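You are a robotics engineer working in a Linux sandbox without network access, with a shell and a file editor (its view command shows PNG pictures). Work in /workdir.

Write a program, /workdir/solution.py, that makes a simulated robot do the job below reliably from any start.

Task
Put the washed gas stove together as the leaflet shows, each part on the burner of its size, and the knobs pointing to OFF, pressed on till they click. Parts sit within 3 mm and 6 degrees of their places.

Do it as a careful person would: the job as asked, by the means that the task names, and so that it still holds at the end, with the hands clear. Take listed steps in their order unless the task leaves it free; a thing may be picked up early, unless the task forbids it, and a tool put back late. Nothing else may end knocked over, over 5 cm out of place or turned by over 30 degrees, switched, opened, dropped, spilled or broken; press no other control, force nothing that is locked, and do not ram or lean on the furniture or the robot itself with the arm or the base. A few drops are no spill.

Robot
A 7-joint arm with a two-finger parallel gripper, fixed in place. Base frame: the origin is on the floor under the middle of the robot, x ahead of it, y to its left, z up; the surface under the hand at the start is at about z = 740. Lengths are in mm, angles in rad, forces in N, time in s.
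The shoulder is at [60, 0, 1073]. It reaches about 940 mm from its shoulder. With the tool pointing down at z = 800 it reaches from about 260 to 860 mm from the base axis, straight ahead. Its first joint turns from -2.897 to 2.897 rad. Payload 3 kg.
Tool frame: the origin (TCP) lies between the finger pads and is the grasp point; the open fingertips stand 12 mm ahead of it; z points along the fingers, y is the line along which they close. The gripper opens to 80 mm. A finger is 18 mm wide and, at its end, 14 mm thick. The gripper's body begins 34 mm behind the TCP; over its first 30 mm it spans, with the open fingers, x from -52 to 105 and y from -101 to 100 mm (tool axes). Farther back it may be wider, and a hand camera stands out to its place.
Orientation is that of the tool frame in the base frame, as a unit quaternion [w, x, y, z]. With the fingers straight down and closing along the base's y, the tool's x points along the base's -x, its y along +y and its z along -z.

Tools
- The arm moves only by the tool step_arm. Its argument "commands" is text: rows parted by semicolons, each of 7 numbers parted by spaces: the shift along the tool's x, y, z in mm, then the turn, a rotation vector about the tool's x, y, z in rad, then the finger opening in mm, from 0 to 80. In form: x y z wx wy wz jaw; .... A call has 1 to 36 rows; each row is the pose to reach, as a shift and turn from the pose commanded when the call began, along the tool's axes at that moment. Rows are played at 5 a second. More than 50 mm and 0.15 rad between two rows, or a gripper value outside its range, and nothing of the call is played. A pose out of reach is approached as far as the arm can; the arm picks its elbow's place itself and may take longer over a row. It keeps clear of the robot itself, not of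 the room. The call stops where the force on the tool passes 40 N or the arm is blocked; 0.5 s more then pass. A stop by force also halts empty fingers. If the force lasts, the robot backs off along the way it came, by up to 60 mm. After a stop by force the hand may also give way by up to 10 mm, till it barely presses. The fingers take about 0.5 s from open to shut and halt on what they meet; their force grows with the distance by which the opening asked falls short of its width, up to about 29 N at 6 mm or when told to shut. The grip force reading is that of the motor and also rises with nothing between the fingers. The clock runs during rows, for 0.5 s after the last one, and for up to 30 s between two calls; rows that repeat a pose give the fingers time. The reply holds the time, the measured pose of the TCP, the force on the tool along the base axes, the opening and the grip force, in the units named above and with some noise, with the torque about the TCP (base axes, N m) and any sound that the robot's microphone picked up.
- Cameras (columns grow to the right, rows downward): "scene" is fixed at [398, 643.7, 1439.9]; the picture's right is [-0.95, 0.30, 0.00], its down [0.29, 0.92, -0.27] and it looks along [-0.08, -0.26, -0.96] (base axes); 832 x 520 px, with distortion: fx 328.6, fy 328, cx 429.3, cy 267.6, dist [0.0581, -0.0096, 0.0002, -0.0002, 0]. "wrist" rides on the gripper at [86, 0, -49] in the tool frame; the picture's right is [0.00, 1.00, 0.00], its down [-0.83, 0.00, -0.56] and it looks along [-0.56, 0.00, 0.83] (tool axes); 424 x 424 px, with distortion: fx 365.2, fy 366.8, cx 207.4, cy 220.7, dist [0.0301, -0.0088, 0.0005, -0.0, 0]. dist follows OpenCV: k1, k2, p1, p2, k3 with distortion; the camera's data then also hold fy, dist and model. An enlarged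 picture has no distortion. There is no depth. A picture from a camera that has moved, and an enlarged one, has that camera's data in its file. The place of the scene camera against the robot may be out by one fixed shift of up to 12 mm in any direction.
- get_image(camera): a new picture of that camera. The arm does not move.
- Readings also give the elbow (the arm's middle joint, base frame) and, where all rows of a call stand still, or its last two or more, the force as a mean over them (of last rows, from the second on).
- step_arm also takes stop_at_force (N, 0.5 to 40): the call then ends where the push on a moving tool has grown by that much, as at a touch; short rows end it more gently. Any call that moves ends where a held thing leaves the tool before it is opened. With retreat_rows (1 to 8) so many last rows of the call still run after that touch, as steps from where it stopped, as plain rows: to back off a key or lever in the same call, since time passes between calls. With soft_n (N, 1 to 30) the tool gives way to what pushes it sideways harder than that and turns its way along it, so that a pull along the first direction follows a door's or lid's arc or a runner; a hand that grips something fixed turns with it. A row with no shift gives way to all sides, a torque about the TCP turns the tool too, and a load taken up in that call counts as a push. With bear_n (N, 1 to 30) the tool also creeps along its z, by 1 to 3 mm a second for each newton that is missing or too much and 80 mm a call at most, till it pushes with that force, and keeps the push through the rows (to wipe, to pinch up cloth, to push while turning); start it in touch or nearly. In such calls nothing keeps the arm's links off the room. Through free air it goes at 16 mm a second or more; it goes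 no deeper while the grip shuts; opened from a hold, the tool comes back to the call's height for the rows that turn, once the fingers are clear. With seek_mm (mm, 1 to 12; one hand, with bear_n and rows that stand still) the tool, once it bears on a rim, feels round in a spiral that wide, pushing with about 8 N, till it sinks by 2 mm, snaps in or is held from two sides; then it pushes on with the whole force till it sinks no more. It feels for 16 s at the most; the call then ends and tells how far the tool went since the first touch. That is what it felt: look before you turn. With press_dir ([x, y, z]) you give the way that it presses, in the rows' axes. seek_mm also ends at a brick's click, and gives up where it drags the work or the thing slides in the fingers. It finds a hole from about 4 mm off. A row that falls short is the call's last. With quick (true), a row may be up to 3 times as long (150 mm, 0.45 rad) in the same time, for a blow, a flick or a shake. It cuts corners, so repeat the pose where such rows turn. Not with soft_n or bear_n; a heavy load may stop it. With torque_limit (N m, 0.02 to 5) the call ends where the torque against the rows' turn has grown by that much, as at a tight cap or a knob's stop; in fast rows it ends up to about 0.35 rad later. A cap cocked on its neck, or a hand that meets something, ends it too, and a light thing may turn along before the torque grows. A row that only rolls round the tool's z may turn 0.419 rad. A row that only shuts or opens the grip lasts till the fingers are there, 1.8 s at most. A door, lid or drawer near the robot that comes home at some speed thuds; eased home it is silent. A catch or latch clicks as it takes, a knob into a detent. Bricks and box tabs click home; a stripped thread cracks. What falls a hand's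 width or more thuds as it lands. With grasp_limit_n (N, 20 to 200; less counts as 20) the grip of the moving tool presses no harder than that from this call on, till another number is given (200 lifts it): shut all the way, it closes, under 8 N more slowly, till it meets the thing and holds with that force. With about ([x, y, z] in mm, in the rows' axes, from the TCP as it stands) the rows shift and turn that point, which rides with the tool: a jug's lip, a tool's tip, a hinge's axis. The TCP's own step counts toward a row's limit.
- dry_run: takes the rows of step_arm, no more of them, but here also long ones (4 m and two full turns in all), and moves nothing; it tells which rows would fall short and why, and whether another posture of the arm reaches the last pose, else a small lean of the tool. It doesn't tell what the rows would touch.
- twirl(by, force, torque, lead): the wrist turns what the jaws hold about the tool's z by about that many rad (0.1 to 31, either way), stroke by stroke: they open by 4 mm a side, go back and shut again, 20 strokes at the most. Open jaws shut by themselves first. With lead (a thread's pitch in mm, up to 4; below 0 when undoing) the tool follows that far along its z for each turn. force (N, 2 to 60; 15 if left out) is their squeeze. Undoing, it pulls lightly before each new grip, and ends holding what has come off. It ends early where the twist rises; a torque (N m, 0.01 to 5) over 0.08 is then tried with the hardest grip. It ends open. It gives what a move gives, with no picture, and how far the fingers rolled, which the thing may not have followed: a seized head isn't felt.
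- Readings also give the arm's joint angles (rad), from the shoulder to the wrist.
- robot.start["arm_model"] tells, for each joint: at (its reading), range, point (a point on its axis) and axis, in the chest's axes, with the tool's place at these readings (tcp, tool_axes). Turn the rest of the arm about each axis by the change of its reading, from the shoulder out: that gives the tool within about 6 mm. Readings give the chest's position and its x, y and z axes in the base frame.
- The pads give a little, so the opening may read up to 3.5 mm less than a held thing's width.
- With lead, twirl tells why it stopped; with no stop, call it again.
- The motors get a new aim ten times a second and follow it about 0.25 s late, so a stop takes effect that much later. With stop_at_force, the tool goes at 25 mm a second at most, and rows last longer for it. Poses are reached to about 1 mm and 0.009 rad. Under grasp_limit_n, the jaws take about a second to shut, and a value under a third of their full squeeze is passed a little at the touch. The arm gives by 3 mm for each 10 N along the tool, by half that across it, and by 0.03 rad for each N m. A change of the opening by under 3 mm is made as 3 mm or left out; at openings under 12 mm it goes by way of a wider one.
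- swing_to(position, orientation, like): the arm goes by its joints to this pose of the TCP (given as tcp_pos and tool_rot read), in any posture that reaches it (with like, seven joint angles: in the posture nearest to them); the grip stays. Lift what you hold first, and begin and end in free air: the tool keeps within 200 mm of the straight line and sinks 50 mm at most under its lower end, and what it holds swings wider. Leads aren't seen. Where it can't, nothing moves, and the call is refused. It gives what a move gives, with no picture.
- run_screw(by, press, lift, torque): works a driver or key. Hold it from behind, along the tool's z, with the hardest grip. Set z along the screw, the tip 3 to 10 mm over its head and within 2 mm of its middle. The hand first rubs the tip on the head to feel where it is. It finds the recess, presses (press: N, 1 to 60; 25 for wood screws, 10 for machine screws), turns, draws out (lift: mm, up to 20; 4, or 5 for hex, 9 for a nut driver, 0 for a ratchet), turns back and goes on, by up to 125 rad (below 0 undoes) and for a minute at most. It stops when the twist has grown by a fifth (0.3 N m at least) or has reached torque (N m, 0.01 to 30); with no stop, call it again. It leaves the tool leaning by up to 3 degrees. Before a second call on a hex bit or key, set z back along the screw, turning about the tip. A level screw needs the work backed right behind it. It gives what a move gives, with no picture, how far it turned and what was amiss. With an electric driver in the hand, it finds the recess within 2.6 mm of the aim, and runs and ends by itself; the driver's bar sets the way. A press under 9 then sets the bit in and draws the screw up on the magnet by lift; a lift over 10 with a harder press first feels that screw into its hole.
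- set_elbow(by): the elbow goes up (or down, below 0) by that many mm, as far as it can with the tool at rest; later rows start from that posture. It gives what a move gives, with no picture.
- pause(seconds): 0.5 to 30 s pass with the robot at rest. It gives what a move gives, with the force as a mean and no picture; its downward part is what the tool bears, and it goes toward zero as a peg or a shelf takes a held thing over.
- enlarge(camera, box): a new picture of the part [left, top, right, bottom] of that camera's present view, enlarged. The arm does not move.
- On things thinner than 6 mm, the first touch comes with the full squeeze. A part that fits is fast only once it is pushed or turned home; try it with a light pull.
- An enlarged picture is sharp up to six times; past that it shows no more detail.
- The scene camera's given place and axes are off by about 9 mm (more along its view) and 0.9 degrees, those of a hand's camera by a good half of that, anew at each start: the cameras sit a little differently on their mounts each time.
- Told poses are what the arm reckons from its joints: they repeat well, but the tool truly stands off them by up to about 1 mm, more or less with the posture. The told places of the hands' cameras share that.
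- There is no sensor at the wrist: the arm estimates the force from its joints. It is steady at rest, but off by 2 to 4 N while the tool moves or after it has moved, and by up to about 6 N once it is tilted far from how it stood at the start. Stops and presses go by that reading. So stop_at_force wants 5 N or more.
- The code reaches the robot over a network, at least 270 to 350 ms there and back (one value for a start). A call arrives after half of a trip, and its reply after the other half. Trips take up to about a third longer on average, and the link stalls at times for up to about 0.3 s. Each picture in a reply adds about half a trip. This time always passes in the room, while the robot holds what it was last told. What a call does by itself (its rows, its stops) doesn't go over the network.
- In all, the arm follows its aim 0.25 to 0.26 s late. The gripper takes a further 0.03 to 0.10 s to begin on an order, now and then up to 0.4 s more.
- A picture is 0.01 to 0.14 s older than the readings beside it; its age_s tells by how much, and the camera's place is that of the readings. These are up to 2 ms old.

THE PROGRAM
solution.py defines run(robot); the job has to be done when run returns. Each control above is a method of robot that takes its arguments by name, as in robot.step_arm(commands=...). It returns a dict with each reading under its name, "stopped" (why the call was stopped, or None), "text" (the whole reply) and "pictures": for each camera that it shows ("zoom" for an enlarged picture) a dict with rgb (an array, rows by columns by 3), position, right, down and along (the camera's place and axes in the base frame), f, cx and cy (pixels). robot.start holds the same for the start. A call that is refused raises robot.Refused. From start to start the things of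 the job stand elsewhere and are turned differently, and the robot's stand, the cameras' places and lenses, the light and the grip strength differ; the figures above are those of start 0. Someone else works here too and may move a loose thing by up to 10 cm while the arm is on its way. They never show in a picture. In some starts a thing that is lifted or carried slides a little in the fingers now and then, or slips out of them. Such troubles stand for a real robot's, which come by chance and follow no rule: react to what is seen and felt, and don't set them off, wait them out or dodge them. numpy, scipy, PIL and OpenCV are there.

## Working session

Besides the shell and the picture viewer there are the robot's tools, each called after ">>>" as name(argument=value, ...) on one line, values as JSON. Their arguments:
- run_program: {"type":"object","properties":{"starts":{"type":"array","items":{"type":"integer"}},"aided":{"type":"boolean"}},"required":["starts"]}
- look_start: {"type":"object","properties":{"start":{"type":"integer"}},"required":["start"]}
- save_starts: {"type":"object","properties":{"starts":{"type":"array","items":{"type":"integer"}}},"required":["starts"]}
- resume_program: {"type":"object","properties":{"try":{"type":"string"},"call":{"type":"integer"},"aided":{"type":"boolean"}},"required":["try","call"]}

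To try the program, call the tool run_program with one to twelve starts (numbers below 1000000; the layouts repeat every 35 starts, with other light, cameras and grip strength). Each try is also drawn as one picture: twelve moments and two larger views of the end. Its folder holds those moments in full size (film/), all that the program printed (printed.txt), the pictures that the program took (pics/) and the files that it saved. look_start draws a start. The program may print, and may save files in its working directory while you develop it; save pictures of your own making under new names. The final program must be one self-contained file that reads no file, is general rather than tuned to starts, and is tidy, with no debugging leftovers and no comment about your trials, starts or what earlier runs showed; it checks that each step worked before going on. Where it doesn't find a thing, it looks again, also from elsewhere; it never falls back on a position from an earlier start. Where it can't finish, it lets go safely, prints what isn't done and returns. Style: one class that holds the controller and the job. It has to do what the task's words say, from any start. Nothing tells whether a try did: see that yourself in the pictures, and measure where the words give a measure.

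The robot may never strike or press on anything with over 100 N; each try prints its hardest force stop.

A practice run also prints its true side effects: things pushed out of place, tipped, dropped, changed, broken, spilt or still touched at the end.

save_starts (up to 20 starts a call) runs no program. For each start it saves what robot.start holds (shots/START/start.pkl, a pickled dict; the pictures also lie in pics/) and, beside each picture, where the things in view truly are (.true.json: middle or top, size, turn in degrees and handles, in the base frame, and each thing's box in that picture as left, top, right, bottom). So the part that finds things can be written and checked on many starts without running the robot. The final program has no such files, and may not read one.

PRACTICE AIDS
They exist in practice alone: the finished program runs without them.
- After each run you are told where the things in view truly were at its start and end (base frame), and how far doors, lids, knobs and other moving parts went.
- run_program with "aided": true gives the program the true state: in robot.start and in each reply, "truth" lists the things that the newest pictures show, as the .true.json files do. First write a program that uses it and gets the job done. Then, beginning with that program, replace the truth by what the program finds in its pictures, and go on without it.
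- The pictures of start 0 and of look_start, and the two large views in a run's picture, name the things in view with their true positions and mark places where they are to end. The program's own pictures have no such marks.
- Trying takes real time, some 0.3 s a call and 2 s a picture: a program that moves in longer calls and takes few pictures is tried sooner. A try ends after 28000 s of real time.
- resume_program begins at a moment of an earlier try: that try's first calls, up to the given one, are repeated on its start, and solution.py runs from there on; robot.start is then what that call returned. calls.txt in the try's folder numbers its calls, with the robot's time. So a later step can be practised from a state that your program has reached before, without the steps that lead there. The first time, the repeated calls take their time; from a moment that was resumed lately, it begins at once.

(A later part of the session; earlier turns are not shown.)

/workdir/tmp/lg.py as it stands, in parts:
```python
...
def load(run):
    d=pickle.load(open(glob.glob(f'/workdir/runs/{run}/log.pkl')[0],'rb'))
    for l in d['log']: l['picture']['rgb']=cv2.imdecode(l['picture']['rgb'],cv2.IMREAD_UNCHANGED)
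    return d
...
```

```bash
cd /workdir && cat src/c_stove.py src/c_shapes.py
```

```text
    # ------------------------------------------------------------------ the camera

    @staticmethod
    def told_camera(picture):
        pose = shift(*picture["position"])
        axes = np.array([picture["right"], picture["down"], picture["along"]]).T
        pose[:3, :3] = Rotation.from_matrix(axes).as_matrix()
        return pose

    def camera(self, view):
        return view.told @ nudge(self.camera_error)

    @staticmethod
    def project(view, camera, points):
        """Array coordinates (column, row) of points in a picture."""
        local = (points - camera[:3, 3]) @ camera[:3, :3]
        x, y = np.moveaxis(local[..., :2] / np.maximum(local[..., 2:], 1.0), -1, 0)
        k1, k2, p1, p2 = view.dist[:4]
        r2 = np.minimum(x * x + y * y, 2.0)
        scale = 1 + k1 * r2 + k2 * r2 * r2
        bent = np.stack([x * scale + 2 * p1 * x * y + p2 * (r2 + 2 * x * x),
                         y * scale + 2 * p2 * x * y + p1 * (r2 + 2 * y * y)], -1)
        return bent * view.focal + view.centre

    def cast(self, view, pixels, z):
        """Where the rays of pixels meet the level z."""
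        matrix = np.array([[view.focal[0], 0, view.centre[0]], [0, view.focal[1], view.centre[1]], [0, 0, 1]])
        flat = cv2.undistortPoints(np.array(pixels, float).reshape(-1, 1, 2), matrix, view.dist)[:, 0]
        camera = self.camera(view)
        rays = np.c_[flat, np.ones(len(flat))] @ camera[:3, :3].T
        return camera[:3, 3] + rays * (z - camera[2, 3]) / np.minimum(rays[:, 2:], -0.05)

    def look(self):
        return self.view_of(self.robot.get_image(camera="wrist")["pictures"]["wrist"])

    def view_of(self, picture):
        view = SimpleNamespace(
            rgb=picture["rgb"], told=self.told_camera(picture), dist=np.array(picture["dist"], float),
            focal=np.array([picture["f"], picture["fy"]]), centre=np.array([picture["cx"], picture["cy"]]) - 0.5,
            smooth=cv2.GaussianBlur(picture["rgb"].astype(np.float32) + 12, (0, 0), 0.7))
        hidden = np.zeros(view.rgb.shape[:2], np.uint8)
        for corners in self.finger_blocks(self.width):
            self.fill(hidden, self.project(view, self.mount @ nudge(self.camera_error), corners), 1)
        view.free = cv2.dilate(hidden, np.ones((13, 13), np.uint8)) == 0
        view.free[[0, 1, 2, -3, -2, -1]] = view.free[:, [0, 1, 2, -3, -2, -1]] = False
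        return view

    def look_at(self, target, distance, tilt=20, yaw=0):
        """Takes a picture of a point from as near as may be to the wanted distance, tilt from the
        vertical and yaw against the arm's own direction (degrees)."""
        azimuth = np.arctan2(target[1], target[0] - SHOULDER[0])
        options = list(product(range(-90, 181, 15), (5, 12, 20, 27, 34, 42, 50), (1.0, 0.87, 0.75, 1.2)))
        back = np.linalg.inv(self.mount)
        poses = [shift(*target) @ turn(z=azimuth + a * DEG) @ DOWN @ turn(y=-t * DEG)
                 @ turn(z=np.pi / 2) @ shift(z=-distance * d) @ back for a, t, d in options]
        costs = [((a - yaw) / 30) ** 2 + ((t - tilt) / 12) ** 2 + ((d - 1) / 0.13) ** 2 for a, t, d in options]
        best, _ = self.cheapest(poses, costs, 80, self.height_maps(self.held)[:1])
        if best is not None:
            self.travel(poses[best])
        return self.look()

    # ------------------------------------------------------------------ the stove

    @staticmethod
    def red_spots(view):
        """The middles of small red marks on an even ground."""
        colour = view.rgb.astype(np.float32) + 4
        ground = cv2.medianBlur(view.rgb, 31).astype(np.float32) + 4
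        gain = np.log(colour / ground)
        red, yellow = gain[..., 0] - gain[..., 1], gain[..., 1] - gain[..., 2]
        count, labels, boxes, _ = cv2.connectedComponentsWithStats((red > 0.2).astype(np.uint8))
        spots = []
        for label in range(1, count):
            x, y, w, h, area = boxes[label]
            window = np.s_[max(y - 4, 0):y + h + 4, max(x - 4, 0):x + w + 4]
            blob = labels[window] == label
            if (not 5 <= area <= 900 or not view.free[window].all() or red[window][blob].max() < 0.35
                    or yellow[window][blob].mean() > 0.7 * red[window][blob].mean()):
                continue
            inside = cv2.dilate(blob.astype(np.uint8), np.ones((5, 5), np.uint8)) > 0
            rows, columns = np.mgrid[window]
            basis, green = np.dstack([np.ones(blob.shape), columns - x, rows - y]), colour[window][..., 1]
            plane = basis @ np.linalg.lstsq(basis[~inside], green[~inside], rcond=None)[0]
            ink = np.clip(1 - green / plane, 0, None) * inside
            if np.std((green - plane)[~inside]) < 0.07 * plane.mean() and ink.sum() > 1:
                spots.append([np.sum(ink * columns) / ink.sum(), np.sum(ink * rows) / ink.sum()])
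        return np.array(spots).reshape(-1, 2)

    def spots_on_plate(self, view):
        pixels = self.red_spots(view)
        level = self.board_level() - BOARD_HEIGHT + STOVE_HEIGHT
        return pixels, self.cast(view, pixels, level) if len(pixels) else np.zeros((0, 3))

    @staticmethod
    def stove_among(spots):
        """The pose of a stove that faces the robot and has five of its marks on the spots."""
        best, highest = None, 0.0
        for a, b in product(spots, repeat=2):
            for i, j in ((0, 2), (2, 4), (0, 4)):
                if abs(np.linalg.norm(b - a) / (FLAME_MARKS[j, 0] - FLAME_MARKS[i, 0]) - 1) > 0.1:
                    continue
                pose = (shift(*(a + b) / 2) @ turn(z=np.arctan2(b[1] - a[1], b[0] - a[0]))
                        @ shift(*-(FLAME_MARKS[i] + FLAME_MARKS[j]) / 2))
                gaps = np.linalg.norm(apply(pose, FLAME_MARKS)[:, None] - spots, axis=2).min(1)
                score = np.sum(np.clip(1 - (gaps / 25) ** 2, 0, None))
                if np.sum(gaps < 14) >= 5 and pose[:2, 1] @ pose[:2, 3] > 0 and score > highest:
                    best, highest = pose, score
        return best

    def find_stove(self):
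        spots = np.zeros((0, 3))
        for radius, azimuth in product((400, 520), (15, 42, -12, -39, 69, -66, 96)):
            target = SHOULDER + [radius * np.cos(azimuth * DEG), radius * np.sin(azimuth * DEG), 0]
            target[2] = COUNTER_Z + STOVE_HEIGHT
            spots = np.vstack([spots, self.spots_on_plate(self.look_at(target, 330, 20))[1]])
            found = self.stove_among(spots)
            if found is not None:
                self.stove = found
                if self.leaflet is None:
                    self.leaflet = found @ shift(0, 125, -STOVE_HEIGHT)
                return
        raise Unfinished("the stove was not found")

    def match_marks(self, view, reach):
        """Pairs the marks with spots in a picture, allowing for a common shift up to the reach."""
        pixels, spots = self.spots_on_plate(view)
        offsets = spots[None] - apply(self.stove, FLAME_MARKS)[:, None]
        best = []
        for offset in sorted(offsets.reshape(-1, 3), key=np.linalg.norm):
            if np.linalg.norm(offset) < reach:
                gaps = np.linalg.norm(offsets - offset, axis=2)
                allowed = 4 + 0.06 * np.linalg.norm(spots - spots[gaps.min(0).argmin()], axis=1)
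                pairs = [(mark, pixels[spot]) for mark, spot in np.argwhere(gaps < allowed)]
                if len(pairs) > max(len(best), 1):
                    best = pairs
        return SimpleNamespace(view=view, marks=[mark for mark, _ in best],
                               pixels=np.array([pixel for _, pixel in best])) if best else None

    def adjust(self, sightings, with_camera):
        """Fits the stove's pose, and the camera's place on the hand, to sightings of the marks."""
        def unpack(x):
            return self.stove @ nudge([*x[:3], 0, 0, x[3]]), x[4:] if with_camera else self.camera_error

        def misfit(x):
            stove, error = unpack(x)
            marks = apply(stove, FLAME_MARKS)
            gaps = [self.project(s.view, s.view.told @ nudge(error), marks[s.marks]) - s.pixels for s in sightings]
            priors = error * 0.3 / np.repeat([8, 0.01], 3) if with_camera else x[2:3] * 10
            return np.r_[np.vstack(gaps).ravel(), priors]

        start = np.r_[np.zeros(4), self.camera_error if with_camera else []]
        for loss, scale in (("soft_l1", 2.0), ("cauchy", 0.6)):
            fit = least_squares(misfit, start, loss=loss, f_scale=scale, x_scale="jac")
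            start = fit.x
        self.stove, self.camera_error = unpack(start)
        return np.median(np.abs(fit.fun))

    def calibrate(self):
        """Views the marks from many sides, till they agree on one stove and one camera."""
        sightings = []
        stations = ((-25, 320, 15, 0), (-110, 230, 34, -75), (60, 230, 20, -40), (60, 200, 40, 20),
                    (-110, 200, 12, 30), (-25, 280, 34, 90), (-25, 150, 34, 90), (60, 260, 30, 170),
                    (-110, 260, 42, 120), (-195, 130, 34, 0), (145, 130, 34, 0),
                    (-25, 280, 25, 50), (-110, 250, 25, -30), (60, 250, 25, 120), (-25, 200, 25, -60))
        for number, (x, distance, tilt, yaw) in enumerate(stations):
            view = self.look_at(apply(self.stove, [x, -140, 0]), distance, tilt, yaw)
            sighting = self.match_marks(view, 45)
            if sighting:
                sightings.append(sighting)
                spread = self.adjust(sightings, True)
                if number >= 10 and len(sightings) >= 9 and spread < 0.5:
                    return
        raise Unfinished("the camera could not be calibrated on the stove's marks")

    # ------------------------------------------------------------------ shapes of the parts

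    def shape(self, part):
        """A part as convex pieces, and as points on its edges. Each point comes with the edge's
        direction, the normals of its two faces, the way out and how the edge shows."""
        if (part.kind, part.size) in self.shapes:
            return self.shapes[part.kind, part.size]
        pieces, edges = [], []
        up = np.array([0.0, 0.0, 1.0])

        def edge(points, direction, face1, face2, out, style):
            edges.append([np.broadcast_to(a, points.shape) for a in (points, direction, face1, face2, out, style)])

        def rim(radius, z, side, lid, style=OUTLINE, flare=0.0):
            angles = np.linspace(0, 2 * np.pi, int(40 + radius), endpoint=False)
            wall = side * (circle(1, 0, angles) - flare * up)
            edge(circle(radius, z, angles), circle(1, 0, angles + np.pi / 2), wall, lid * up, wall + lid * up, style)

        def ring(inner, outer, low, high, styles=(OUTLINE,) * 4):
            for angles in np.arange(0, 360, 20)[:, None] + [0, 10, 20] if inner else [np.arange(0, 360, 10)]:
                pieces.append(np.vstack([circle(r, z, angles * DEG) for r in (inner, outer) for z in (low, high)]))
            for style, (radius, side), (z, lid) in zip(styles, [(outer, 1)] * 2 + [(inner, -1)] * 2,
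                                                       [(high, 1), (low, -1)] * 2):
                if radius and style:
                    rim(radius, z, side, lid, style)

        def bar(*spans, yaw=0.0, style=OUTLINE):
            pose, spans = turn(z=yaw), np.array(spans, float)
            pieces.append(apply(pose, block(*spans)))
            for (i, j, k), a, b in product(((0, 1, 2), (1, 2, 0), (2, 0, 1)), (0, 1), (0, 1)):
                count = int((spans[i, 1] - spans[i, 0]) / (1 if style == PAINT else 3.5))
                if count < 2:
                    continue
                points = np.zeros((count, 3))
                points[:, i] = np.linspace(*spans[i], count + 2)[1:-1]
                points[:, j], points[:, k] = spans[j, a], spans[k, b]
                faces = pose[:3, j] * (2 * a - 1), pose[:3, k] * (2 * b - 1)
                if style != PAINT:
                    edge(apply(pose, points), pose[:3, i], *faces, sum(faces), style)
                elif sum(faces)[2] > 0:
                    edge(apply(pose, points), pose[:3, i], up, up, sum(faces) - up, style)

        radius = self.radius(part)
        if part.kind == "drip dish":
            ring(SOCKET_RADIUS[part.size] + 1, 60, 0, 2.5, (None, None, CREASE, None))
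            ring(59, radius, 2.5, 12, (CREASE, None, None, None))
            rim(60, 12, -1, 1, CREASE, 0.16)
            rim(58.5, 2.5, -1, 1, GROOVE, 0.16)
            rim(61.5, 0, 1, -1, CREASE, 0.16)
        elif part.kind == "burner crown":
            ring(radius - 13, radius, 8, 20, (OUTLINE, OUTLINE, CREASE, None))
            ring(radius - 13, radius - 10, 0, 8, (None, OUTLINE, None, OUTLINE))
        elif part.kind == "burner cap":
            ring(0, radius, 6, 11.5)
            ring(0, radius - 15, 0, 6, (None, OUTLINE))
            ring(0, radius / 2, 11.5, 14.5, ())
        elif part.kind == "pan support":
            ring(65, radius, 0, 8)
            for yaw in np.arange(45, 360, 90) * DEG:
                bar((65, radius), (-3, 3), (8, 44), yaw=yaw)
                bar((30, radius), (-3, 3), (44, 54), yaw=yaw)
        else:
            ring(0, radius, 0, 15)
            bar((-5.5, 5.5), (-17, 17), (15, 27))
            bar((-1.3, 1.3), (3, 16.6), (27, 27), style=PAINT)
        points, directions, faces1, faces2, outs, styles = (np.vstack(column) for column in zip(*edges))
        self.shapes[part.kind, part.size] = SimpleNamespace(
            pieces=pieces, corners=np.vstack(pieces), cuts=np.cumsum([len(piece) for piece in pieces])[:-1],
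            points=points, directions=directions, faces=(faces1, faces2), outs=outs, styles=styles[:, 0])
        return self.shapes[part.kind, part.size]

    @staticmethod
    def radius(part):
        if part.kind in ("burner crown", "burner cap"):
            return SOCKET_RADIUS[part.size] + (4 if part.kind == "burner crown" else 5)
        return {"drip dish": 63.5, "pan support": 73.0, "knob": 18.0}[part.kind]

    # ------------------------------------------------------------------ fitting shapes to pictures

    def mask(self, view, part, pose, above=-np.inf):
        """The pixels that a part covers with those of its pieces that reach above a level."""
        shape, covered = self.shape(part), np.zeros(view.free.shape, np.uint8)
        corners = apply(pose, shape.corners)
        pixels = self.project(view, self.camera(view), corners)
        for piece, heights in zip(np.split(pixels, shape.cuts), np.split(corners[:, 2], shape.cuts)):
            if heights.max() > above:
                self.fill(covered, piece, 1)
        return covered > 0

    def clear_of_others(self, view, part, pose):
        """The pixels in which neither the fingers nor a higher part stand before this one."""
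        covered = np.zeros(view.free.shape, bool)
        top = apply(pose, self.shape(part).corners)[:, 2].max()
        for other in self.parts:
            if other is not part and other.pose is not None and np.linalg.norm((other.pose - pose)[:3, 3]) < 200:
                covered |= self.mask(view, other, other.pose, top + 4)
        return view.free & (cv2.dilate(covered.astype(np.uint8), np.ones((5, 5), np.uint8)) == 0)

    def edge_profiles(self, view, free, part, pose, reach):
        """For each edge point in sight, the edges found across it within the reach (mm)."""
        shape, camera = self.shape(part), np.linalg.inv(pose) @ self.camera(view)
        sight = camera[:3, 3] - shape.points
        shown = sum(np.sum(face * sight, 1) > 0 for face in shape.faces)
        pixels, ahead, out = (self.project(view, camera, shape.points + 0.2 * step)
                              for step in (0, shape.directions, shape.outs))
        normals = unit(ahead - pixels) @ [[0, 1], [-1, 0]]
        normals *= np.sign(np.sum(normals * (out - pixels), 1, keepdims=True))

        def test(flags, offset):
            column, row = np.rint(pixels + offset * normals).astype(int).clip(0, len(flags) - 1).T
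            return flags[row, column]

        outline = (shown == 1) & ~test(self.mask(view, part, pose), 2.5) & (shape.styles <= CREASE)
        paint = (shape.styles == PAINT) & (shown == 2)
        crease = ((shape.styles == CREASE) & (shown > 0)) | ((shape.styles == GROOVE) & (shown == 2))
        use = (outline | paint | crease) & test(free, 2) & test(free, -2)
        if use.sum() < 12:
            return None
        points, pixels, normals = shape.points[use], pixels[use], normals[use]
        scale = view.focal[0] / np.linalg.norm(camera[:3, 3])
        half = int(2 * (reach * scale + 2.5))
        offsets = np.arange(-half - 2, half + 3) / 2
        where = (pixels[:, None] + offsets[:, None] * normals[:, None]).astype(np.float32)
        colours = cv2.remap(view.smooth, where, None, cv2.INTER_LINEAR, borderMode=cv2.BORDER_REPLICATE)
        steepness = np.linalg.norm(colours[:, 4:] - colours[:, :-4], axis=2)
        change = np.log(colours[:, 5:-1] / colours[:, 1:-5])
        light, warmth = change.mean(2), change[..., 0] - change[..., 2]
        contrast = (np.abs(light) + np.abs(warmth)) / 0.04
        if part.kind != "drip dish":
            # The ground round brass is mostly colder, that round a black part mostly lighter.
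            usual = -warmth / 0.07 if part.kind == "burner crown" else light / 0.13
            contrast[outline[use]] = np.maximum(usual, contrast / 5)[outline[use]]
            contrast[paint[use]] = -light[paint[use]] / 0.13
        before, middle, after = steepness[:, :-2], steepness[:, 1:-1], steepness[:, 2:]
        peaks = (middle > before) & (middle >= after) & (contrast > 0.4)
        offsets = offsets[3:-3] + peaks * 0.25 * (after - before) / np.maximum(2 * middle - before - after, 1e-6)
        contrast = contrast * peaks
        strength = contrast ** 2 / (1 + contrast ** 2) * np.sqrt(contrast / contrast.max(1, initial=1)[:, None])
        local = (points - camera[:3, 3]) @ camera[:3, :3]
        pull = normals * view.focal / local[:, 2:]
        pull = np.c_[pull, -np.sum(pull * local[:, :2], 1) / local[:, 2]] @ camera[:3, :3].T
        telling = np.hypot(*points[:, :2].T) < 40 if part.kind == "drip dish" else paint[use]
        return SimpleNamespace(offsets=offsets, strength=strength, scale=scale, telling=telling,
                               found=np.minimum(contrast, 1), slopes=np.c_[pull, np.cross(points, pull)],
                               share=use.sum() / np.sum(outline | paint | crease))

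    def fit(self, part, guess, views, frees, spread, close=False):
        """Draws a guessed pose to the edges in the free pixels of the views. Returns the pose and
        the share of the part's visible edges that were found. The spread is how far each coordinate
        may be off. From close by, a small piece of the part will do."""
        reach, least_share = (3.5, 0.1) if close else (5.0, 0.25)
        pose, stiffness = guess, 25 / np.array(spread, float) ** 2
        for widths in ((reach, 0.7 * reach, 0.5 * reach), (0.4 * reach, 0.3 * reach, 0.2 * reach), (0.6, 0.4, 0.3)):
            seen = [self.edge_profiles(view, free, part, pose, 1.5 * widths[0]) for view, free in zip(views, frees)]
            seen = [s for s in seen if s]
            if max((s.share for s in seen), default=0) < least_share:
                return guess, 0.0
            drift, change = difference(guess, pose), np.zeros(6)
            for width in widths:
                normal, right = np.diag(stiffness), -stiffness * drift
                for s in seen:
                    gaps = (s.offsets - (s.slopes @ change)[:, None]) / max(width * s.scale, 0.8)
                    merit = s.strength / (1 + gaps ** 2) ** 1.5
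                    chosen = np.arange(len(merit)), merit.argmax(1)
                    weighted = s.slopes.T * merit[chosen] / max(1.0, s.scale / 2) ** 2
                    normal, right = normal + weighted @ s.slopes, right + weighted @ s.offsets[chosen]
                change = np.linalg.solve(normal, right)
            pose = pose @ nudge(change)
        hits = [np.max(s.found * np.exp(-((s.offsets - (s.slopes @ change)[:, None]) / (1.2 + 0.4 * s.scale)) ** 2), 1)
                for s in seen]
        # The hole of a dish tells its size and the line on a knob its direction, so these count more.
        hits, telling = np.concatenate(hits), np.concatenate([s.telling for s in seen])
        found = hits.mean()
        if 5 < telling.sum() < len(telling):
            found = 0.65 * hits[~telling].mean() + 0.35 * hits[telling].mean()
        return pose, found - 0.01 * np.sum((difference(guess, pose) / spread) ** 2)
```

```bash
cd /workdir && cat src/c_find.py src/debug.py; ls runs; cat tmp/ed.py tmp/dg.py tmp/lg.py tmp/t6.py
```

```text
    # ------------------------------------------------------------------ finding the parts

    def plan_view(self, view, z, cell):
        """A picture redrawn from above for things at the level z: the points, the logarithms of
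        their colours, and which of them are in sight."""
        middle = self.cast(view, [view.centre], z)[0]
        reach = min(1.05 * np.linalg.norm(middle - self.camera(view)[:3, 3]), 400)
        steps = np.arange(-reach, reach, cell)
        points = middle + np.dstack([*np.meshgrid(steps, steps), np.zeros((len(steps),) * 2)])
        pixels = self.project(view, self.camera(view), points).astype(np.float32)
        colours = cv2.remap(view.smooth, pixels, None, cv2.INTER_LINEAR, borderMode=cv2.BORDER_REPLICATE)
        return points, np.log(colours), cv2.remap(view.free.astype(np.uint8), pixels, None, cv2.INTER_NEAREST) > 0

    def ground_level(self, point):
        """The level on which things lie at a point; None off the area of the work."""
        x, y, _ = apply(np.linalg.inv(self.stove), point)
        across, behind, _ = apply(np.linalg.inv(self.leaflet), point)
        if abs(x) > 720 or not -300 < y < 330 or (abs(across) < 220 and behind > 0):
            return None
        return self.stove[2, 3] if abs(x) < 260 and -170 < y < 100 else self.board_level()

    def find_leaflet(self, views):
        """Finds the foot of the leaflet, where the paper meets the warmer wood of the counter."""
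        def step(feet, xs):
            points = np.array([[apply(foot, block(xs, [y], [0])) for y in (-4, 4)] for foot in feet])
            steps = []
            for view in views:
                pixels = np.rint(self.project(view, self.camera(view), points)).astype(int)
                column, row = np.moveaxis(pixels.clip(0, len(view.free) - 1), -1, 0)
                warmth = np.log(view.smooth[..., 0] / view.smooth[..., 2])[row, column]
                steps.append(np.ma.array(warmth[:, 0] - warmth[:, 1], mask=~view.free[row, column].all(1)))
            return np.ma.array(steps).mean(0)

        feet = [self.stove @ shift(0, y, -STOVE_HEIGHT) @ turn(z=angle * DEG)
                for y in range(130, 330, 3) for angle in range(-24, 25)]
        contrasts = step(feet, np.arange(-140, 141, 10)).filled(0).mean(1)
        if contrasts.max() > 0.12:
            foot, xs = feet[contrasts.argmax()], np.arange(-400, 401, 4)
            paper = (step([foot], xs)[0] - contrasts.max() / 2).filled(0)
            self.leaflet = foot @ shift(x=xs[np.convolve(paper, np.ones(105), "same").argmax()])
            self.leaflet_half_width = 216

    def round_things(self, view, kind, ground):
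        """Places on a level where a view shows the round outline of a kind of part."""
        cell = 1.5
        height = {"drip dish": 12, "pan support": 6, "knob": 10}.get(kind, MIDDLE[kind])
        points, logs, seen = self.plan_view(view, ground + height, cell)
        image = logs[..., 2] - logs[..., 0] if kind == "burner crown" else logs.mean(2)
        dy, dx = np.gradient(cv2.GaussianBlur(image, (0, 0), 0.7))
        slope = seen * (dx + 1j * dy)
        slope = slope / (np.abs(slope) + {"drip dish": 0.015, "burner crown": 0.04}.get(kind, 0.08))
        order = 2 if kind == "drip dish" else 1
        slope = slope ** order
        places = []
        for size in BURNERS if kind in ("burner crown", "burner cap") else [None]:
            radius = self.radius(SimpleNamespace(kind=kind, size=size)) - 2.5 * (kind == "drip dish")
            steps = np.arange(-int(radius / cell) - 5, int(radius / cell) + 6) * cell
            spoke = steps + 1j * steps[:, None]
            kernel = np.exp(-((np.abs(spoke) - radius) / 2.8) ** 2)
            if kind == "pan support":
                kernel -= np.exp(-((np.abs(spoke) - 65) / 2.8) ** 2)
            kernel = kernel / np.abs(kernel).sum() * np.exp(1j * order * np.angle(spoke))
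            score = sum(cv2.filter2D(take(slope).astype(np.float32), -1, take(kernel).astype(np.float32),
                                     borderType=cv2.BORDER_CONSTANT) for take in (np.real, np.imag))
            peaks = (score == maximum_filter(score, 15)) & (score > (0.24 if kind == "drip dish" else 0.3)) & seen
            places += [SimpleNamespace(kind=kind, size=size, pose=shift(*point[:2], ground), score=value)
                       for value, point in zip(score[peaks], points[peaks]) if self.ground_level(point) == ground]
        return places

    def looks_right(self, part, pose, views):
        """Whether the colour inside the fitted outline is that of the part."""
        votes = []
        for view in views:
            inside = self.mask(view, part, pose).astype(np.uint8)
            around = (cv2.dilate(inside, np.ones((13, 13), np.uint8)) > inside) & view.free
            inside = (cv2.erode(inside, np.ones((3, 3), np.uint8)) > 0) & view.free
            if inside.sum() > 100 and around.any():
                change = np.log(np.median(view.smooth[inside], 0) / np.percentile(view.smooth[around], 75, axis=0))
                light, warmth = change.mean(), change[0] - change[2]
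                votes.append({"drip dish": warmth < 0.2, "burner crown": warmth > 0.15}.get(
                    part.kind, light < -0.35 and warmth < 0.15))
        return bool(votes) and np.mean(votes) >= 0.5

    def views_on(self, point, views):
        pixels = [self.project(view, self.camera(view), point) for view in views]
        return [view for view, pixel in zip(views, pixels) if np.abs(pixel - view.centre).max() < 230]

    def locate(self, part, guess, views, fresh=False):
        """The best fit near a guess. A part that does not fit well is also tried shifted, turned
        and tipped; for a fresh one, the guess gives no more than the place."""
        views = self.views_on(guess[:3, 3], views)
        if not views:
            return guess, 0.0
        frees = [self.clear_of_others(view, part, guess) for view in views]
        middle = shift(z=MIDDLE[part.kind])

        def best_of(starts, spread):
            return max((self.fit(part, start, views, frees, spread) for start in starts), key=lambda f: f[1])

        def better(old, new, by=0.0):
            return new if new[1] > old[1] + by else old

        def level(pose):
            yaw = np.arctan2(pose[1, 0] - pose[0, 1], pose[0, 0] + pose[1, 1])
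            return shift(*(pose @ middle)[:2, 3], guess[2, 3]) @ turn(z=yaw)

        steady, loose = (15, 15, 4, 0.04, 0.04, 0.3), (15, 15, 8, 0.4, 0.4, 0.4)
        yaws = {"knob": range(0, 360, 30), "pan support": range(0, 90, 10)}.get(part.kind, [0])
        best = (guess, 0.0) if fresh else best_of([guess], steady)
        if best[1] < 0.75:
            best = better(best, best_of([level(guess) @ turn(z=yaw * DEG) for yaw in yaws], steady))
        if 0.3 < best[1] < (0.8 if fresh else 0.92):
            steps = [(0, 0, -BOARD_HEIGHT), *(step for radius in ((3.5,) if fresh else (3.5, 7.0))
                                              for step in circle(radius, 0, np.arange(6) * np.pi / 3))]
            best = better(best, best_of([shift(*step) @ level(best[0]) for step in steps], steady))
        if 0.3 < best[1] < 0.78:
            tip = 0.15 if self.radius(part) > 50 else 0.45
            tipped = best_of([best[0] @ middle @ turn(*axis) @ turn(z=yaw * DEG) @ np.linalg.inv(middle)
                              for axis in circle(tip, 0, np.arange(6) * np.pi / 3)
                              for yaw in (range(0, 360, 45) if part.kind == "knob" else [0])], loose)
            best = better(best, better(tipped, best_of([tipped[0]], loose)), 0.06)
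        return best

    def overlap(self, part, other):
        return np.linalg.norm((part.pose - other.pose)[:3, 3]) < 0.6 * (self.radius(part) + self.radius(other))

    def is_socket(self, probe):
        """The dark mouth of a bare burner may pass for a cap or a knob that stands in it."""
        x, y, z = apply(np.linalg.inv(self.stove), probe.pose[:3, 3])
        return (probe.kind in ("burner cap", "knob") and z < 18
                and min(np.hypot(x - middle, y) for middle in BURNERS.values()) < 22)

    def identify(self, views, kinds=KINDS):
        """Finds the loose parts of some kinds that the views show, and notes their poses."""
        seated = [part for part in self.parts if part.burner]
        places = [place for kind, view, ground in product(kinds, views, (self.board_level(), self.stove[2, 3]))
                  for place in self.round_things(view, kind, ground)]
        places += [SimpleNamespace(kind=part.kind, size=part.size, pose=self.seat(part, part.size), score=1.0)
                   for below, part in zip(self.parts[:6], self.parts[3:9]) if below.burner and part.kind in kinds]
        found, tried = [], []
        for place in sorted(places, key=lambda place: (place.kind != "pan support", -place.score)):
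            if (any(self.overlap(place, probe) for probe in found if probe.quality > 0.75)
                    or any(self.overlap(place, part) for part in seated if part.kind == place.kind)
                    or any((old.kind, old.size) == (place.kind, place.size)
                           and np.abs(old.pose - place.pose).max() < 8 for old in tried)):
                continue
            tried.append(place)
            for size in BURNERS if place.kind == "drip dish" else [place.size]:
                probe = SimpleNamespace(kind=place.kind, size=size)
                if self.looks_right(probe, place.pose, views):
                    probe.pose, probe.quality = self.locate(probe, place.pose, views, fresh=True)
                    if (probe.quality > GOOD_FIT and self.looks_right(probe, probe.pose, views)
                            and not self.is_socket(probe)):
                        found.append(probe)
        taken = []
        for probe in sorted(found, key=lambda probe: -probe.quality):
            alike = [part for part in self.parts if (part.kind, part.size) == (probe.kind, probe.size)
                     and not any(part is other for other in (self.held, *seated, *taken))]
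            if alike and not any(self.overlap(probe, part) for part in taken):
                part = min(alike, key=lambda part: 30 if part.pose is None else np.abs(part.pose - probe.pose).max())
                part.pose = probe.pose
                taken.append(part)

    def survey(self):
        """Looks over both boards and the counter behind the stove."""
        views = [self.look_at(apply(self.stove, [x, y, BOARD_HEIGHT - STOVE_HEIGHT]), 380, 20, yaw)
                 for x, y, yaw in ((400, -130, 30), (500, -40, 0), (470, 130, 20), (290, 130, -20), (0, 170, 0),
                                   (-300, 120, 20), (-470, 100, -20), (-480, -60, 0), (-370, -130, -30))]
        self.find_leaflet(views[3:6])
        self.identify(views)

    def look_for(self, part, near):
        """Searches for a part, first round a point and then all over the work's area."""
        part.pose = None
        local = apply(np.linalg.inv(self.stove), near)
        spots = sorted(product((-520, -350, -170, 0, 170, 350, 520), (-120, 110)),
                       key=lambda spot: np.linalg.norm(spot - local[:2]))
        stations = [(*local[:2], 330, 22, 0), (*local[:2], 300, 30, 80), (*local[:2], 230, 30, -50)]
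        stations += [(*spot, distance, tilt, yaw) for distance, tilt, yaw in ((340, 20, 0), (280, 34, 70))
                     for spot in spots]
        for x, y, distance, tilt, yaw in stations:
            target = apply(self.stove, [x, y, 0])
            target[2] = self.ground_level(target) or self.board_level()
            self.identify([self.look_at(target, distance, tilt, yaw)], [part.kind])
            if part.pose is not None:
                return
        raise Unfinished(f"the {self.name(part)} was not found")



# ---- development wrapper
import pickle, time, traceback, sys
np.set_printoptions(suppress=True, precision=2, linewidth=200)
class Spy:
    def __init__(s, robot):
        s.r = robot; s.start = robot.start; s.Refused = robot.Refused; s.truth = robot.start.get('truth'); s.calls = 0; s.t = 0
    def __getattr__(s, name):
        f = getattr(s.r, name)
        def g(**kw):
            o = f(**kw); s.calls += 1; s.t = o.get('t', s.t)
            if o.get('truth') is not None and name in ('get_image', 'enlarge'): s.truth = o['truth']
            ex = [l[:170] for l in o['text'].split('\n')[7:] if not l.startswith(('joint', 'elbow', 'chest', 'stops so', 'gripper_force', 'width')) and 'changed by as much' not in l] if name == 'step_arm' else []
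            if ex: print('   !', s.calls, sys._getframe(2).f_code.co_name, sys._getframe(3).f_code.co_name, ex, np.round(o['tcp_pos']))
            return o
        return g
class Debug(StoveAssembler):
    def __init__(s, robot):
        s.log = []; s.moves = []; s.qs = []; s.summary = []; s.events = []; s.tries = 0
        StoveAssembler.__init__(s, Spy(robot))
    def note(s, reply):
        StoveAssembler.note(s, reply)
        s.moves.append((s.robot.calls, s.tool.copy(), reply['joint angles'], reply['elbow'], reply['ft_force'], reply['width'], reply['stopped'], getattr(s, 'aim', None)))
    def view_of(s, picture):
        v = StoveAssembler.view_of(s, picture)
        p = dict(picture); p['rgb'] = cv2.imencode('.png', picture['rgb'])[1]
        f = sys._getframe(1); tags = []
        while f is not None and f.f_code.co_name not in ('run', 'assemble'): tags.append(f.f_code.co_name); f = f.f_back
        v.index = len(s.log)
        s.log.append(dict(tag='<'.join(tags[1:]), picture=p, truth=s.robot.truth, width=s.width, tool=s.tool.copy(), call=s.robot.calls, stove=s.stove, error=s.camera_error.copy(), mount=s.mount, leaflet=s.leaflet,
                          parts=[dict(vars(q)) for q in s.parts], held=None if s.held is None else [q is s.held for q in s.parts].index(True)))
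        return v
    def adjust(s, sightings, with_camera):
        e = StoveAssembler.adjust(s, sightings, with_camera); s.last_adjust = (len(sightings), sum(len(q.marks) for q in sightings), round(e, 3)); return e
    def calibrate(s):
        StoveAssembler.calibrate(s)
        print('calibrated', s.last_adjust, s.camera_error * [1, 1, 1, 1000, 1000, 1000], 'stove', s.stove[:3, 3], round(np.degrees(np.arctan2(s.stove[1, 0], s.stove[0, 0])), 2), 'pics', len(s.log))
    def tr(s, part, pose):
        if not s.robot.truth: return ''
        half = {'drip dish': 6, 'burner crown': 10, 'burner cap': 7.5, 'pan support': 27, 'knob': 13.5}[part.kind]
        c = apply(pose, [0, 0, half]); T = [t for t in s.robot.truth if t['name'].endswith(s.name(part))]
        if not T: return 'truth none'
        t = min(T, key=lambda t: np.linalg.norm(c - t['centre'])); dy = np.degrees(np.arctan2(pose[1, 0] - pose[0, 1], pose[0, 0] + pose[1, 1])) - t['yaw']
        dy = {'knob': (dy + 180) % 360 - 180, 'pan support': (dy + 45) % 90 - 45}.get(part.kind, 0)
        return f"vs truth {(c - t['centre']).round(1)} tilt {np.degrees(np.arccos(min(1, pose[2, 2]))):.1f}/{t['tilt']} dyaw {dy:.1f}"
    def local(s, pose): return apply(np.linalg.inv(s.stove), pose[:3, 3]).round()
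    def survey(s):
        StoveAssembler.survey(s)
        print('leaflet', s.local(s.leaflet), round(np.degrees(difference(s.stove, s.leaflet)[5])), s.leaflet_half_width, 'missing', [s.name(p) for p in s.parts if p.pose is None])
    def install(s, part, burner):
        print('==', s.name(part), burner, None if part.pose is None else s.local(part.pose), 'call', s.robot.calls)
        ok = StoveAssembler.install(s, part, burner)
        if not ok: s.events.append('FAIL ' + s.name(part))
        return ok
    def set_aside(s, part):
        print('-- aside', s.local(part.pose)); s.events.append('aside'); return StoveAssembler.set_aside(s, part)
    def look_for(s, part, near):
        print('  LOOKFOR', s.name(part), 'pic', len(s.log)); s.events.append('lookfor ' + s.name(part)); StoveAssembler.look_for(s, part, near); print('  found', s.local(part.pose), s.tr(part, part.pose))
    def plan(s, part, goals, for_pressing=False):
        plan = StoveAssembler.plan(s, part, goals, for_pressing)
        if sys._getframe(1).f_code.co_name == 'approach':
            if plan is None: print('  plan NONE')
            else:
                T = part.pose @ plan.grip.pose; G = plan.goal @ plan.grip.pose; az = lambda T: np.arctan2(T[1, 3], T[0, 3] - 60)
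                print(f'  plan c{plan.cost:.1f} lean {np.degrees(np.arccos(min(1, -T[2, 2]))):.0f}->{np.degrees(np.arccos(min(1, -G[2, 2]))):.0f} w{plan.grip.width:.0f} yaw {np.degrees(s.heading(T)[0] - az(T)):.0f}->{np.degrees(s.heading(G)[0] - az(G)):.0f}')
        return plan
    def locate(s, part, guess, views, fresh=False):
        pose, q = StoveAssembler.locate(s, part, guess, views, fresh); s.last_q = q
        if not fresh: print(f'  locate pic {views[-1].index} q {q:.2f} moved', (pose - guess)[:3, 3].round(1), s.tr(part, pose))
        return pose, q
    def fit(s, *a, **k):
        r = StoveAssembler.fit(s, *a, **k); s.qs.append(r[1]); return r
    def still_there(s, part):
        s.qs = []; ok = StoveAssembler.still_there(s, part); print(f'  still pic {len(s.log) - 1} {ok} q {s.qs[0]:.2f}', '' if ok else s.tr(part, part.pose))
        if not ok: s.events.append('moved ' + s.name(part))
        return ok
    def make_room(s, part, goals):
        print('  MAKEROOM'); s.events.append('room ' + s.name(part)); StoveAssembler.make_room(s, part, goals)
    def check_load(s):
        part = s.held; s.qs = []; w = s.width; n = len(s.log)
        ok = StoveAssembler.check_load(s); plan = s.hold
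        d = difference(np.linalg.inv(plan.grip.pose), part.in_hand); d[:3] = part.in_hand[:3, 3] - np.linalg.inv(plan.grip.pose)[:3, 3]
        print(f'  load pic {n} {ok} w {w} q {s.qs[0] if s.qs else -1:.2f}/{max(s.qs[:37], default=-1):.2f} off', d[:3].round(1), np.degrees(d[3:]).round(1), s.tr(part, s.tool @ part.in_hand) if ok else '')
        return ok
    def glide(s, goal, step=30.0, **o):
        ok = StoveAssembler.glide(s, goal, step, **o); who = sys._getframe(1).f_code.co_name
        if who == 'put' and o and s.tool[2, 3] - goal[2, 3] > 7: s.events.append('catch ' + s.name(s.held))
        if who == 'put' and o or who == '<genexpr>' and not ok or who == 'press' and (s.heard_click() or not ok): print('   ', who, 'err', (s.tool - goal)[:3, 3].round(1), 'F', s.force, 'w', s.width)
        return ok
    def is_seated(s, part, burner, view):
        ok = StoveAssembler.is_seated(s, part, burner, view)
        print('  SEATED' if ok else '  NOT SEATED', s.tr(part, s.seat(part, burner)))
        if not ok: s.events.append('not seated ' + s.name(part))
        return ok
    def misplacement(s, part, pose, goal):
        m = StoveAssembler.misplacement(part, pose, goal); print('  misplacement', np.round(m, 1)); return m
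def run(robot):
    t0 = time.process_time(); d = Debug(robot); out = sys.stdout; sys.stdout = open('diag.txt', 'w'); err = ''
    try: d.run()
    except Exception: err = traceback.format_exc(); print(err)
    finally:
        sys.stdout.close(); sys.stdout = out; print(err[-300:], open('diag.txt').read().splitlines()[-1][:200], ['%s x%d' % (k, len(list(g))) for k, g in __import__('itertools').groupby(d.events)])
        pickle.dump(dict(log=d.log, moves=d.moves, stove=d.stove, error=d.camera_error), open('log.pkl', 'wb'))
        print('calls', d.robot.calls, 'pics', len(d.log), 'sim', d.robot.t, 'cpu', round(time.process_time() - t0))
002_start1
004_start0
005_start0
006_start0
007_start9
008_start9
009_start9
010_start9
011_start13
011_start19
012_start13
012_start19
013_start10
013_start15
013_start18
013_start26
013_start27
013_start3
013_start33
013_start5
014_start16
015_start16
016_start0
016_start10
016_start19
016_start6
017_start0
017_start10
017_start19
017_start6
018_start1
018_start18
018_start2
018_start3
018_start4
018_start5
018_start7
018_start8
019_start4
def rep(p,old,new,n=1):
    p='/workdir/src/'+p; s=open(p).read(); assert s.count(old)>=1 and (n==0 or s.count(old)==n),(p,s.count(old),old); open(p,'w').write(s.replace(old,new))
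def cut(p,a,b,new):
    p='/workdir/src/'+p; s=open(p).read(); i=s.index(a); j=len(s) if b is None else s.index(b,i); open(p,'w').write(s[:i]+new+s[j:])
# dg.py RUN [pattern] : sections of diag.txt that hold trouble (or match the pattern)
import sys,re,glob
for run in sorted(glob.glob(f'/workdir/runs/{sys.argv[1]}')):
    t=open(run+'/diag.txt').read(); secs=re.split(r'(?m)^(?===)',t); pat=sys.argv[2] if len(sys.argv)>2 else None
    print('#####',run.split('/')[-1]); seen=0
    for s in secs[1:]:
        puts=[float(m.split()[2]) for m in re.findall(r'put err \[([^\]]*)\]',s)]
        bad='LOOKFOR' in s or 'NOT SEATED' in s or 'NONE' in s or any(p>7 for p in puts) or 'SEATED' not in s or re.search(r"! .*(stopped|reach|thud|left|leav)",s) or 'False' in s
        if (re.search(pat,s.split('\n')[0]) if pat else bad):
            s=re.sub(r' dyaw 0.0','',s); s=re.sub(r'\s+\]',']',s); s=re.sub(r'\[\s+','[',s); s=re.sub(r' +',' ',s).replace(' vs truth',' T')
            L=s.rstrip().split('\n'); n=int(sys.argv[3]) if len(sys.argv)>3 else 14
            print('\n'.join(l[:190] for l in L[:n])); seen+=1
            if seen>5: break
import pickle,cv2,numpy as np,sys,glob
def load(run):
    d=pickle.load(open(glob.glob(f'/workdir/runs/{run}/log.pkl')[0],'rb'))
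    for l in d['log']: l['picture']['rgb']=cv2.imdecode(l['picture']['rgb'],cv2.IMREAD_UNCHANGED)
    return d
def sheet(ims,cols=4,path='/workdir/tmp/a.png',scale=1):
    ims=list(ims)
    while len(ims)%cols: ims.append(np.zeros_like(ims[0]))
    im=np.vstack([np.hstack(ims[i:i+cols]) for i in range(0,len(ims),cols)])[...,::-1]
    if scale!=1: im=cv2.resize(im,None,fx=scale,fy=scale,interpolation=cv2.INTER_AREA)
    cv2.imwrite(path,im)
def label(im,t):
    im=im.copy(); cv2.putText(im,t,(4,16),0,0.5,(255,0,255),1); return im
if __name__=='__main__':
    d=load(sys.argv[1]); L=d['log']; idx=eval(sys.argv[2])
    sheet([label(L[i]['picture']['rgb'],f"{i%len(L)} {L[i]['tag'][:40]}") for i in idx],int(sys.argv[3]) if len(sys.argv)>3 else 4,scale=float(sys.argv[4]) if len(sys.argv)>4 else 1)
from off import *
def state(d,i):
    l=d['log'][i]; a=agent(d); a.stove=l['stove']; a.camera_error=l['error']; a.leaflet=l['leaflet']; a.parts=[SimpleNamespace(**p) for p in l['parts']]; a.tool=l['tool']
    a.held=None if l['held'] is None else a.parts[l['held']]
    return a,mkview(a,l),l
if __name__=='__main__':
    d=load(sys.argv[1]); ims=[]
    for i in eval(sys.argv[2]):
        a,v,l=state(d,i); n=d['log'][min(i+1,len(d['log'])-1)]
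        if a.held: items=[(a.held,a.tool@n['parts'][l['held']]['in_hand'])]
        else: items=[(p,p.pose) for p in (SimpleNamespace(**q) for q in n['parts']) if p.pose is not None and np.linalg.norm((p.pose-a.tool)[:3,3])<200]
        ims.append(label(overlay(a,v,items,1),f"{i} {l['tag'][:30]}"))
        if a.held: print(i,[(t['centre'],t['tilt']) for t in l['truth'] or [] if t['name'].endswith(a.name(a.held))],a.tool[:3,3],l['width'])
    sheet(ims,4)
```

```bash
cd /workdir/tmp && python dg.py "018_start5" "knob" 40 | head -90; python dg.py "018_start18" "" 14 | head -50
```

```text
##### 018_start5
== knob large [-333. 107. -59.] call 231
 plan c1.5 lean 0->0 w11 yaw 46->159
 locate pic 85 q 0.95 moved [0.2 -0.2 -0.3] T [-0.3 1.5 0.1] tilt 0.2/0 dyaw -0.1
 still pic 86 True q 0.97 
 load pic 87 True w 11.2 q 0.97/0.97 off [0.1 -0.3 0.1] [0. 0. 0.1] T [-0.9 1.4 -0.2] tilt 0.3/0 dyaw -0.1
 load pic 88 True w 11.2 q 0.97/0.97 off [0.1 0.2 0.2] [0. 0.1 0.1] T [-0.8 -0.2 -0.5] tilt 0.2/1 dyaw -0.2
 put err [0.7 0.1 14.2] F [-0.9 1.3 1.2] w 11.2
 load pic 89 True w 11.2 q 0.97/0.97 off [-0.1 0. 0.2] [0.1 0.1 0.1] T [-0.8 -0.7 0.2] tilt 0.2/1 dyaw 0.3
 ! 247 glide glide ['stopped in row 7: the force on the tool passed its limit at 40 N (the readings are from after the stop); the commanded pose is now the measured one'] [225. 366. 849.]
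 put err [-0.4 -0. 14.3] F [-1.4 3.3 2.3] w 11.2
 load pic 90 True w 11.2 q 0.98/0.98 off [-0. 0.2 0.2] [0.1 0. 0.1] T [-1.5 -0.6 0.] tilt 0.2/1 dyaw -0.2
 put err [-0.2 0. 14.3] F [-2.4 -0.2 2.5] w 11.2
 load pic 91 True w 11.2 q 0.97/0.97 off [-0.2 0.3 0.3] [0.1 0. 0.1] T [-1.2 -0.4 -0.3] tilt 0.2/1 dyaw 0.5
 put err [-0.2 0.1 14.1] F [-0.1 2.4 1.9] w 11.2
 load pic 92 True w 11.2 q 0.97/0.97 off [0. 0.3 0.5] [0.1 0. 0.1] T [-1.1 -0.6 -0.3] tilt 0.1/1 dyaw -0.1
 put err [-0.4 0.3 3.3] F [-0.5 1.1 4.4] w 11.2
 ! 264 glide glide ['heard: snap'] [223. 364. 837.]
 press err [-0.3 -0.3 6.] F [-6.7 -3.2 17.5] w 11.2
 locate pic 93 q 0.96 moved [-0.3 -0.4 -0.8] T [0.1 0.3 -0.6] tilt 0.1/0 dyaw -0.1
 misplacement [0.6 -0.8 0.1 0.2]
 SEATED T [0.4 0.7 0.2] tilt 0.0/0 dyaw 0.1
== knob small [436. 155. -58.] call 268
-- aside [436. 155. -58.]
 plan c2.5 lean 10->10 w36 yaw 1->94
 locate pic 94 q 0.93 moved [-0. -0.7 0.1] T [1.5 0.1 1.4] tilt 0.3/0 dyaw -2.1
 still pic 95 True q 0.89 
 load pic 96 True w 36.8 q 0.97/0.97 off [0.3 -0.2 -0.3] [0.1 0. 0.1] T [1.8 0.3 1.3] tilt 0.3/0 dyaw -2.1
 load pic 97 True w 36.8 q 1.00/1.00 off [0.5 -0.4 -0.1] [0.1 0. 0.1] T [-0.2 0.8 1.] tilt 0.6/0 dyaw -2.1
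 put err [0.1 -0.1 3.] F [-1.2 2.1 1.] w 36.8
 plan c2.4 lean 0->0 w11 yaw 169->4
 locate pic 98 q 0.93 moved [0.1 -0.7 -0.8] T [0.6 0.1 0.4] tilt 0.3/0 dyaw -0.4
 still pic 99 True q 0.94 
 load pic 100 True w 11.2 q 0.96/0.96 off [-0.5 -0.2 -0.3] [-0.1 -0.2 0.4] T [0.1 0.2 0.6] tilt 0.3/0 dyaw 0.6
 load pic 101 True w 11.2 q 0.95/0.95 off [-0.8 -0.4 -0.9] [-0.1 -0.1 0.3] T [1.3 0.4 1.1] tilt 0.0/1 dyaw 0.3
 put err [0.6 0.1 11.5] F [0.8 0.6 2.6] w 11.2
 load pic 102 True w 11.2 q 0.97/0.97 off [-0.6 -0.2 -1.] [-0. -0.1 0.3] T [0.6 0.6 1.6] tilt 0.0/0 dyaw 0.3
 put err [-0.7 0.1 4.8] F [-0.8 0.6 3.7] w 11.2
 ! 303 glide glide ['heard: snap'] [344. 245. 837.]
 press err [-0.7 -0.4 4.6] F [-4.7 -0.8 17.] w 11.2
 locate pic 103 q 0.94 moved [0.4 -0.1 -0.7] T [0.3 0.6 -0.5] tilt 0.1/0 dyaw 0.1
 misplacement [0.4 -0.7 0.1 0.]
 SEATED T [-0.1 0.7 0.2] tilt 0.0/0 dyaw 0.1
== knob medium [329. 130. -58.] call 307
 plan c0.4 lean 6->6 w11 yaw 117->28
 locate pic 104 q 0.95 moved [-0.8 0.2 -0.5] T [0.8 0.9 0.5] tilt 0.3/0 dyaw -0.6
 still pic 105 True q 0.95 
 load pic 106 True w 11.2 q 0.95/0.95 off [-0.6 0. -0.2] [-0.2 0.2 -0.2] T [-0.3 1.2 0.3] tilt 0.1/0 dyaw -0.6
 load pic 107 True w 11.2 q 0.98/0.98 off [-0.6 -0.2 -0.3] [-0.2 0.2 -0.2] T [1.4 1.5 0.] tilt 0.2/0 dyaw -0.7
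 put err [0.6 0.4 3.8] F [-1. 3. 0.1] w 11.2
 ! 324 glide glide ['heard: snap'] [464. 125. 838.]
 press err [0.1 -0.5 6.2] F [-4.5 -2.5 17.4] w 11.2
 locate pic 108 q 0.94 moved [0.6 -0.3 -0.8] T [0.9 1.4 -0.6] tilt 0.1/0
 misplacement [0.6 -0.8 0.1 0.1]
 SEATED T [0.3 1.7 0.2] tilt 0.0/0 dyaw 0.1
 locate pic 109 q 0.78 moved [-0.2 1.1 -0.8] T [-0. 0.8 -0.1] tilt 0.3/0 dyaw 0.1
 misplacement [1.1 -0.8 0.3 0.]
 SEATED T [0.2 -0.2 0.7] tilt 0.0/0 dyaw 0.1
 locate pic 109 q 0.94 moved [-0.1 0.1 -0.5] T [-0.6 0.7 -0.3] tilt 0.3/0 dyaw 0.2
 misplacement [0.1 -0.5 0.3 0.1]
 SEATED T [-0.6 0.7 0.2] tilt 0.0/0 dyaw 0.1
 locate pic 110 q 0.79 moved [0. 0.8 -0.5] T [0.6 1.5 0.2] tilt 0.2/0 dyaw -0.0
 misplacement [0.8 -0.5 0.2 0.1]
 SEATED T [0.6 0.8 0.7] tilt 0.0/0 dyaw 0.1
 locate pic 110 q 0.95 moved [0.2 0.1 -0.4] T [0. 0.8 -0.2] tilt 0.1/0 dyaw 0.5
 misplacement [0.2 -0.4 0.1 0.4]
 SEATED T [-0.1 0.7 0.2] tilt 0.0/0 dyaw 0.1
 locate pic 111 q 0.83 moved [1.2 0.6 -0.6] T [0.1 1.4 0.1] tilt 0.3/0 dyaw -0.0
 misplacement [1.3 -0.6 0.3 0.1]
 SEATED T [-0.9 0.8 0.7] tilt 0.0/0 dyaw 0.1
 locate pic 111 q 0.93 moved [0.4 -0.3 -0.6] T [0.7 1.4 -0.4] tilt 0.3/0 dyaw -0.1
 misplacement [0.5 -0.6 0.3 0.2]
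 SEATED T [0.3 1.7 0.2] tilt 0.0/0 dyaw 0.1
The stove is put together.
##### 018_start18
== knob small [333. 162. -61.] call 260
 MAKEROOM
-- aside [333. 162. -61.]
 plan NONE
== knob medium [334. 164. -65.] call 298
 MAKEROOM
-- aside [334. 164. -65.]
 plan NONE
== knob medium [333. 165. -64.] call 300
 MAKEROOM
-- aside [333. 165. -64.]
 plan NONE
== knob medium [331. 160. -60.] call 302
 MAKEROOM
-- aside [331. 160. -60.]
 plan NONE
== knob medium [334. 164. -64.] call 304
 MAKEROOM
-- aside [334. 164. -64.]
 plan NONE
== knob medium [333. 165. -64.] call 306
 MAKEROOM
-- aside [333. 165. -64.]
 plan NONE
```

```bash
cd /workdir/tmp && cat > q3.py <<'E'
import pickle,glob,sys,numpy as np
np.set_printoptions(suppress=True,precision=2,linewidth=200)
for r in sorted(glob.glob('/workdir/runs/'+sys.argv[1])):
    d=pickle.load(open(r+'/log.pkl','rb')); M=d['moves']; Q=np.array([m[2] for m in M]); E=np.array([m[3] for m in M])
    print(r.split('/')[-1],'n',len(M),'|q3| pct',np.percentile(np.abs(Q[:,2]),[50,90,99,100]),'q1',Q[:,0].min(),Q[:,0].max(),'elbow zmin',E[:,2].min(),'q2',Q[:,1].min(),Q[:,1].max(), 'n>0.5',(np.abs(Q[:,2])>0.5).sum())
E
python q3.py "01[5-8]*"
```

```text
015_start16 n 570 |q3| pct [0.27 0.66 0.93 1.02] q1 -0.04 1.948 elbow zmin 1135.0 q2 -0.452 1.129 n>0.5 80
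016_start0 n 26 |q3| pct [0.71 1.   1.28 1.35] q1 0.386 2.243 elbow zmin 1228.9 q2 -0.724 0.892 n>0.5 21
016_start10 n 26 |q3| pct [0.27 0.49 0.77 0.82] q1 -0.374 1.3 elbow zmin 1272.8 q2 -0.466 0.663 n>0.5 3
016_start19 n 36 |q3| pct [0.66 0.99 1.24 1.31] q1 0.36 2.211 elbow zmin 1115.7 q2 -0.703 1.232 n>0.5 29
016_start6 n 23 |q3| pct [0.21 0.38 0.46 0.47] q1 0.143 1.243 elbow zmin 1272.1 q2 -0.422 0.675 n>0.5 0
017_start0 n 216 |q3| pct [0.57 0.83 1.03 1.35] q1 0.361 2.227 elbow zmin 1121.9 q2 -0.728 1.203 n>0.5 126
017_start10 n 120 |q3| pct [0.26 0.5  0.59 0.82] q1 -0.375 1.759 elbow zmin 1145.8 q2 -0.471 1.096 n>0.5 9
017_start19 n 224 |q3| pct [0.26 0.74 1.04 1.32] q1 0.286 2.218 elbow zmin 1128.0 q2 -0.702 1.164 n>0.5 64
017_start6 n 228 |q3| pct [0.21 0.42 0.56 0.6 ] q1 -0.159 1.532 elbow zmin 1049.9 q2 -0.426 1.396 n>0.5 7
018_start1 n 250 |q3| pct [0.29 0.5  0.78 0.93] q1 -0.262 1.536 elbow zmin 1108.1 q2 -0.454 1.208 n>0.5 23
018_start18 n 205 |q3| pct [0.37 0.6  0.68 0.72] q1 -0.637 1.019 elbow zmin 1084.1 q2 -0.447 1.283 n>0.5 44
018_start2 n 261 |q3| pct [0.28 1.02 1.22 1.29] q1 -1.161 1.515 elbow zmin 1130.8 q2 -0.501 1.136 n>0.5 62
018_start3 n 226 |q3| pct [0.34 0.72 1.01 1.22] q1 0.127 2.079 elbow zmin 1113.9 q2 -0.628 1.206 n>0.5 69
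018_start4 n 567 |q3| pct [1.59 2.27 2.64 2.74] q1 0.344 2.864 elbow zmin 1063.0 q2 -1.59 0.824 n>0.5 558
018_start5 n 224 |q3| pct [0.41 0.7  0.87 0.91] q1 0.122 2.012 elbow zmin 1088.1 q2 -0.648 1.312 n>0.5 74
018_start7 n 229 |q3| pct [0.42 1.07 2.45 2.48] q1 -2.695 1.105 elbow zmin 1127.9 q2 -0.826 1.147 n>0.5 102
018_start8 n 209 |q3| pct [0.33 0.56 0.75 0.75] q1 -0.435 1.712 elbow zmin 1118.9 q2 -0.475 1.175 n>0.5 46
```

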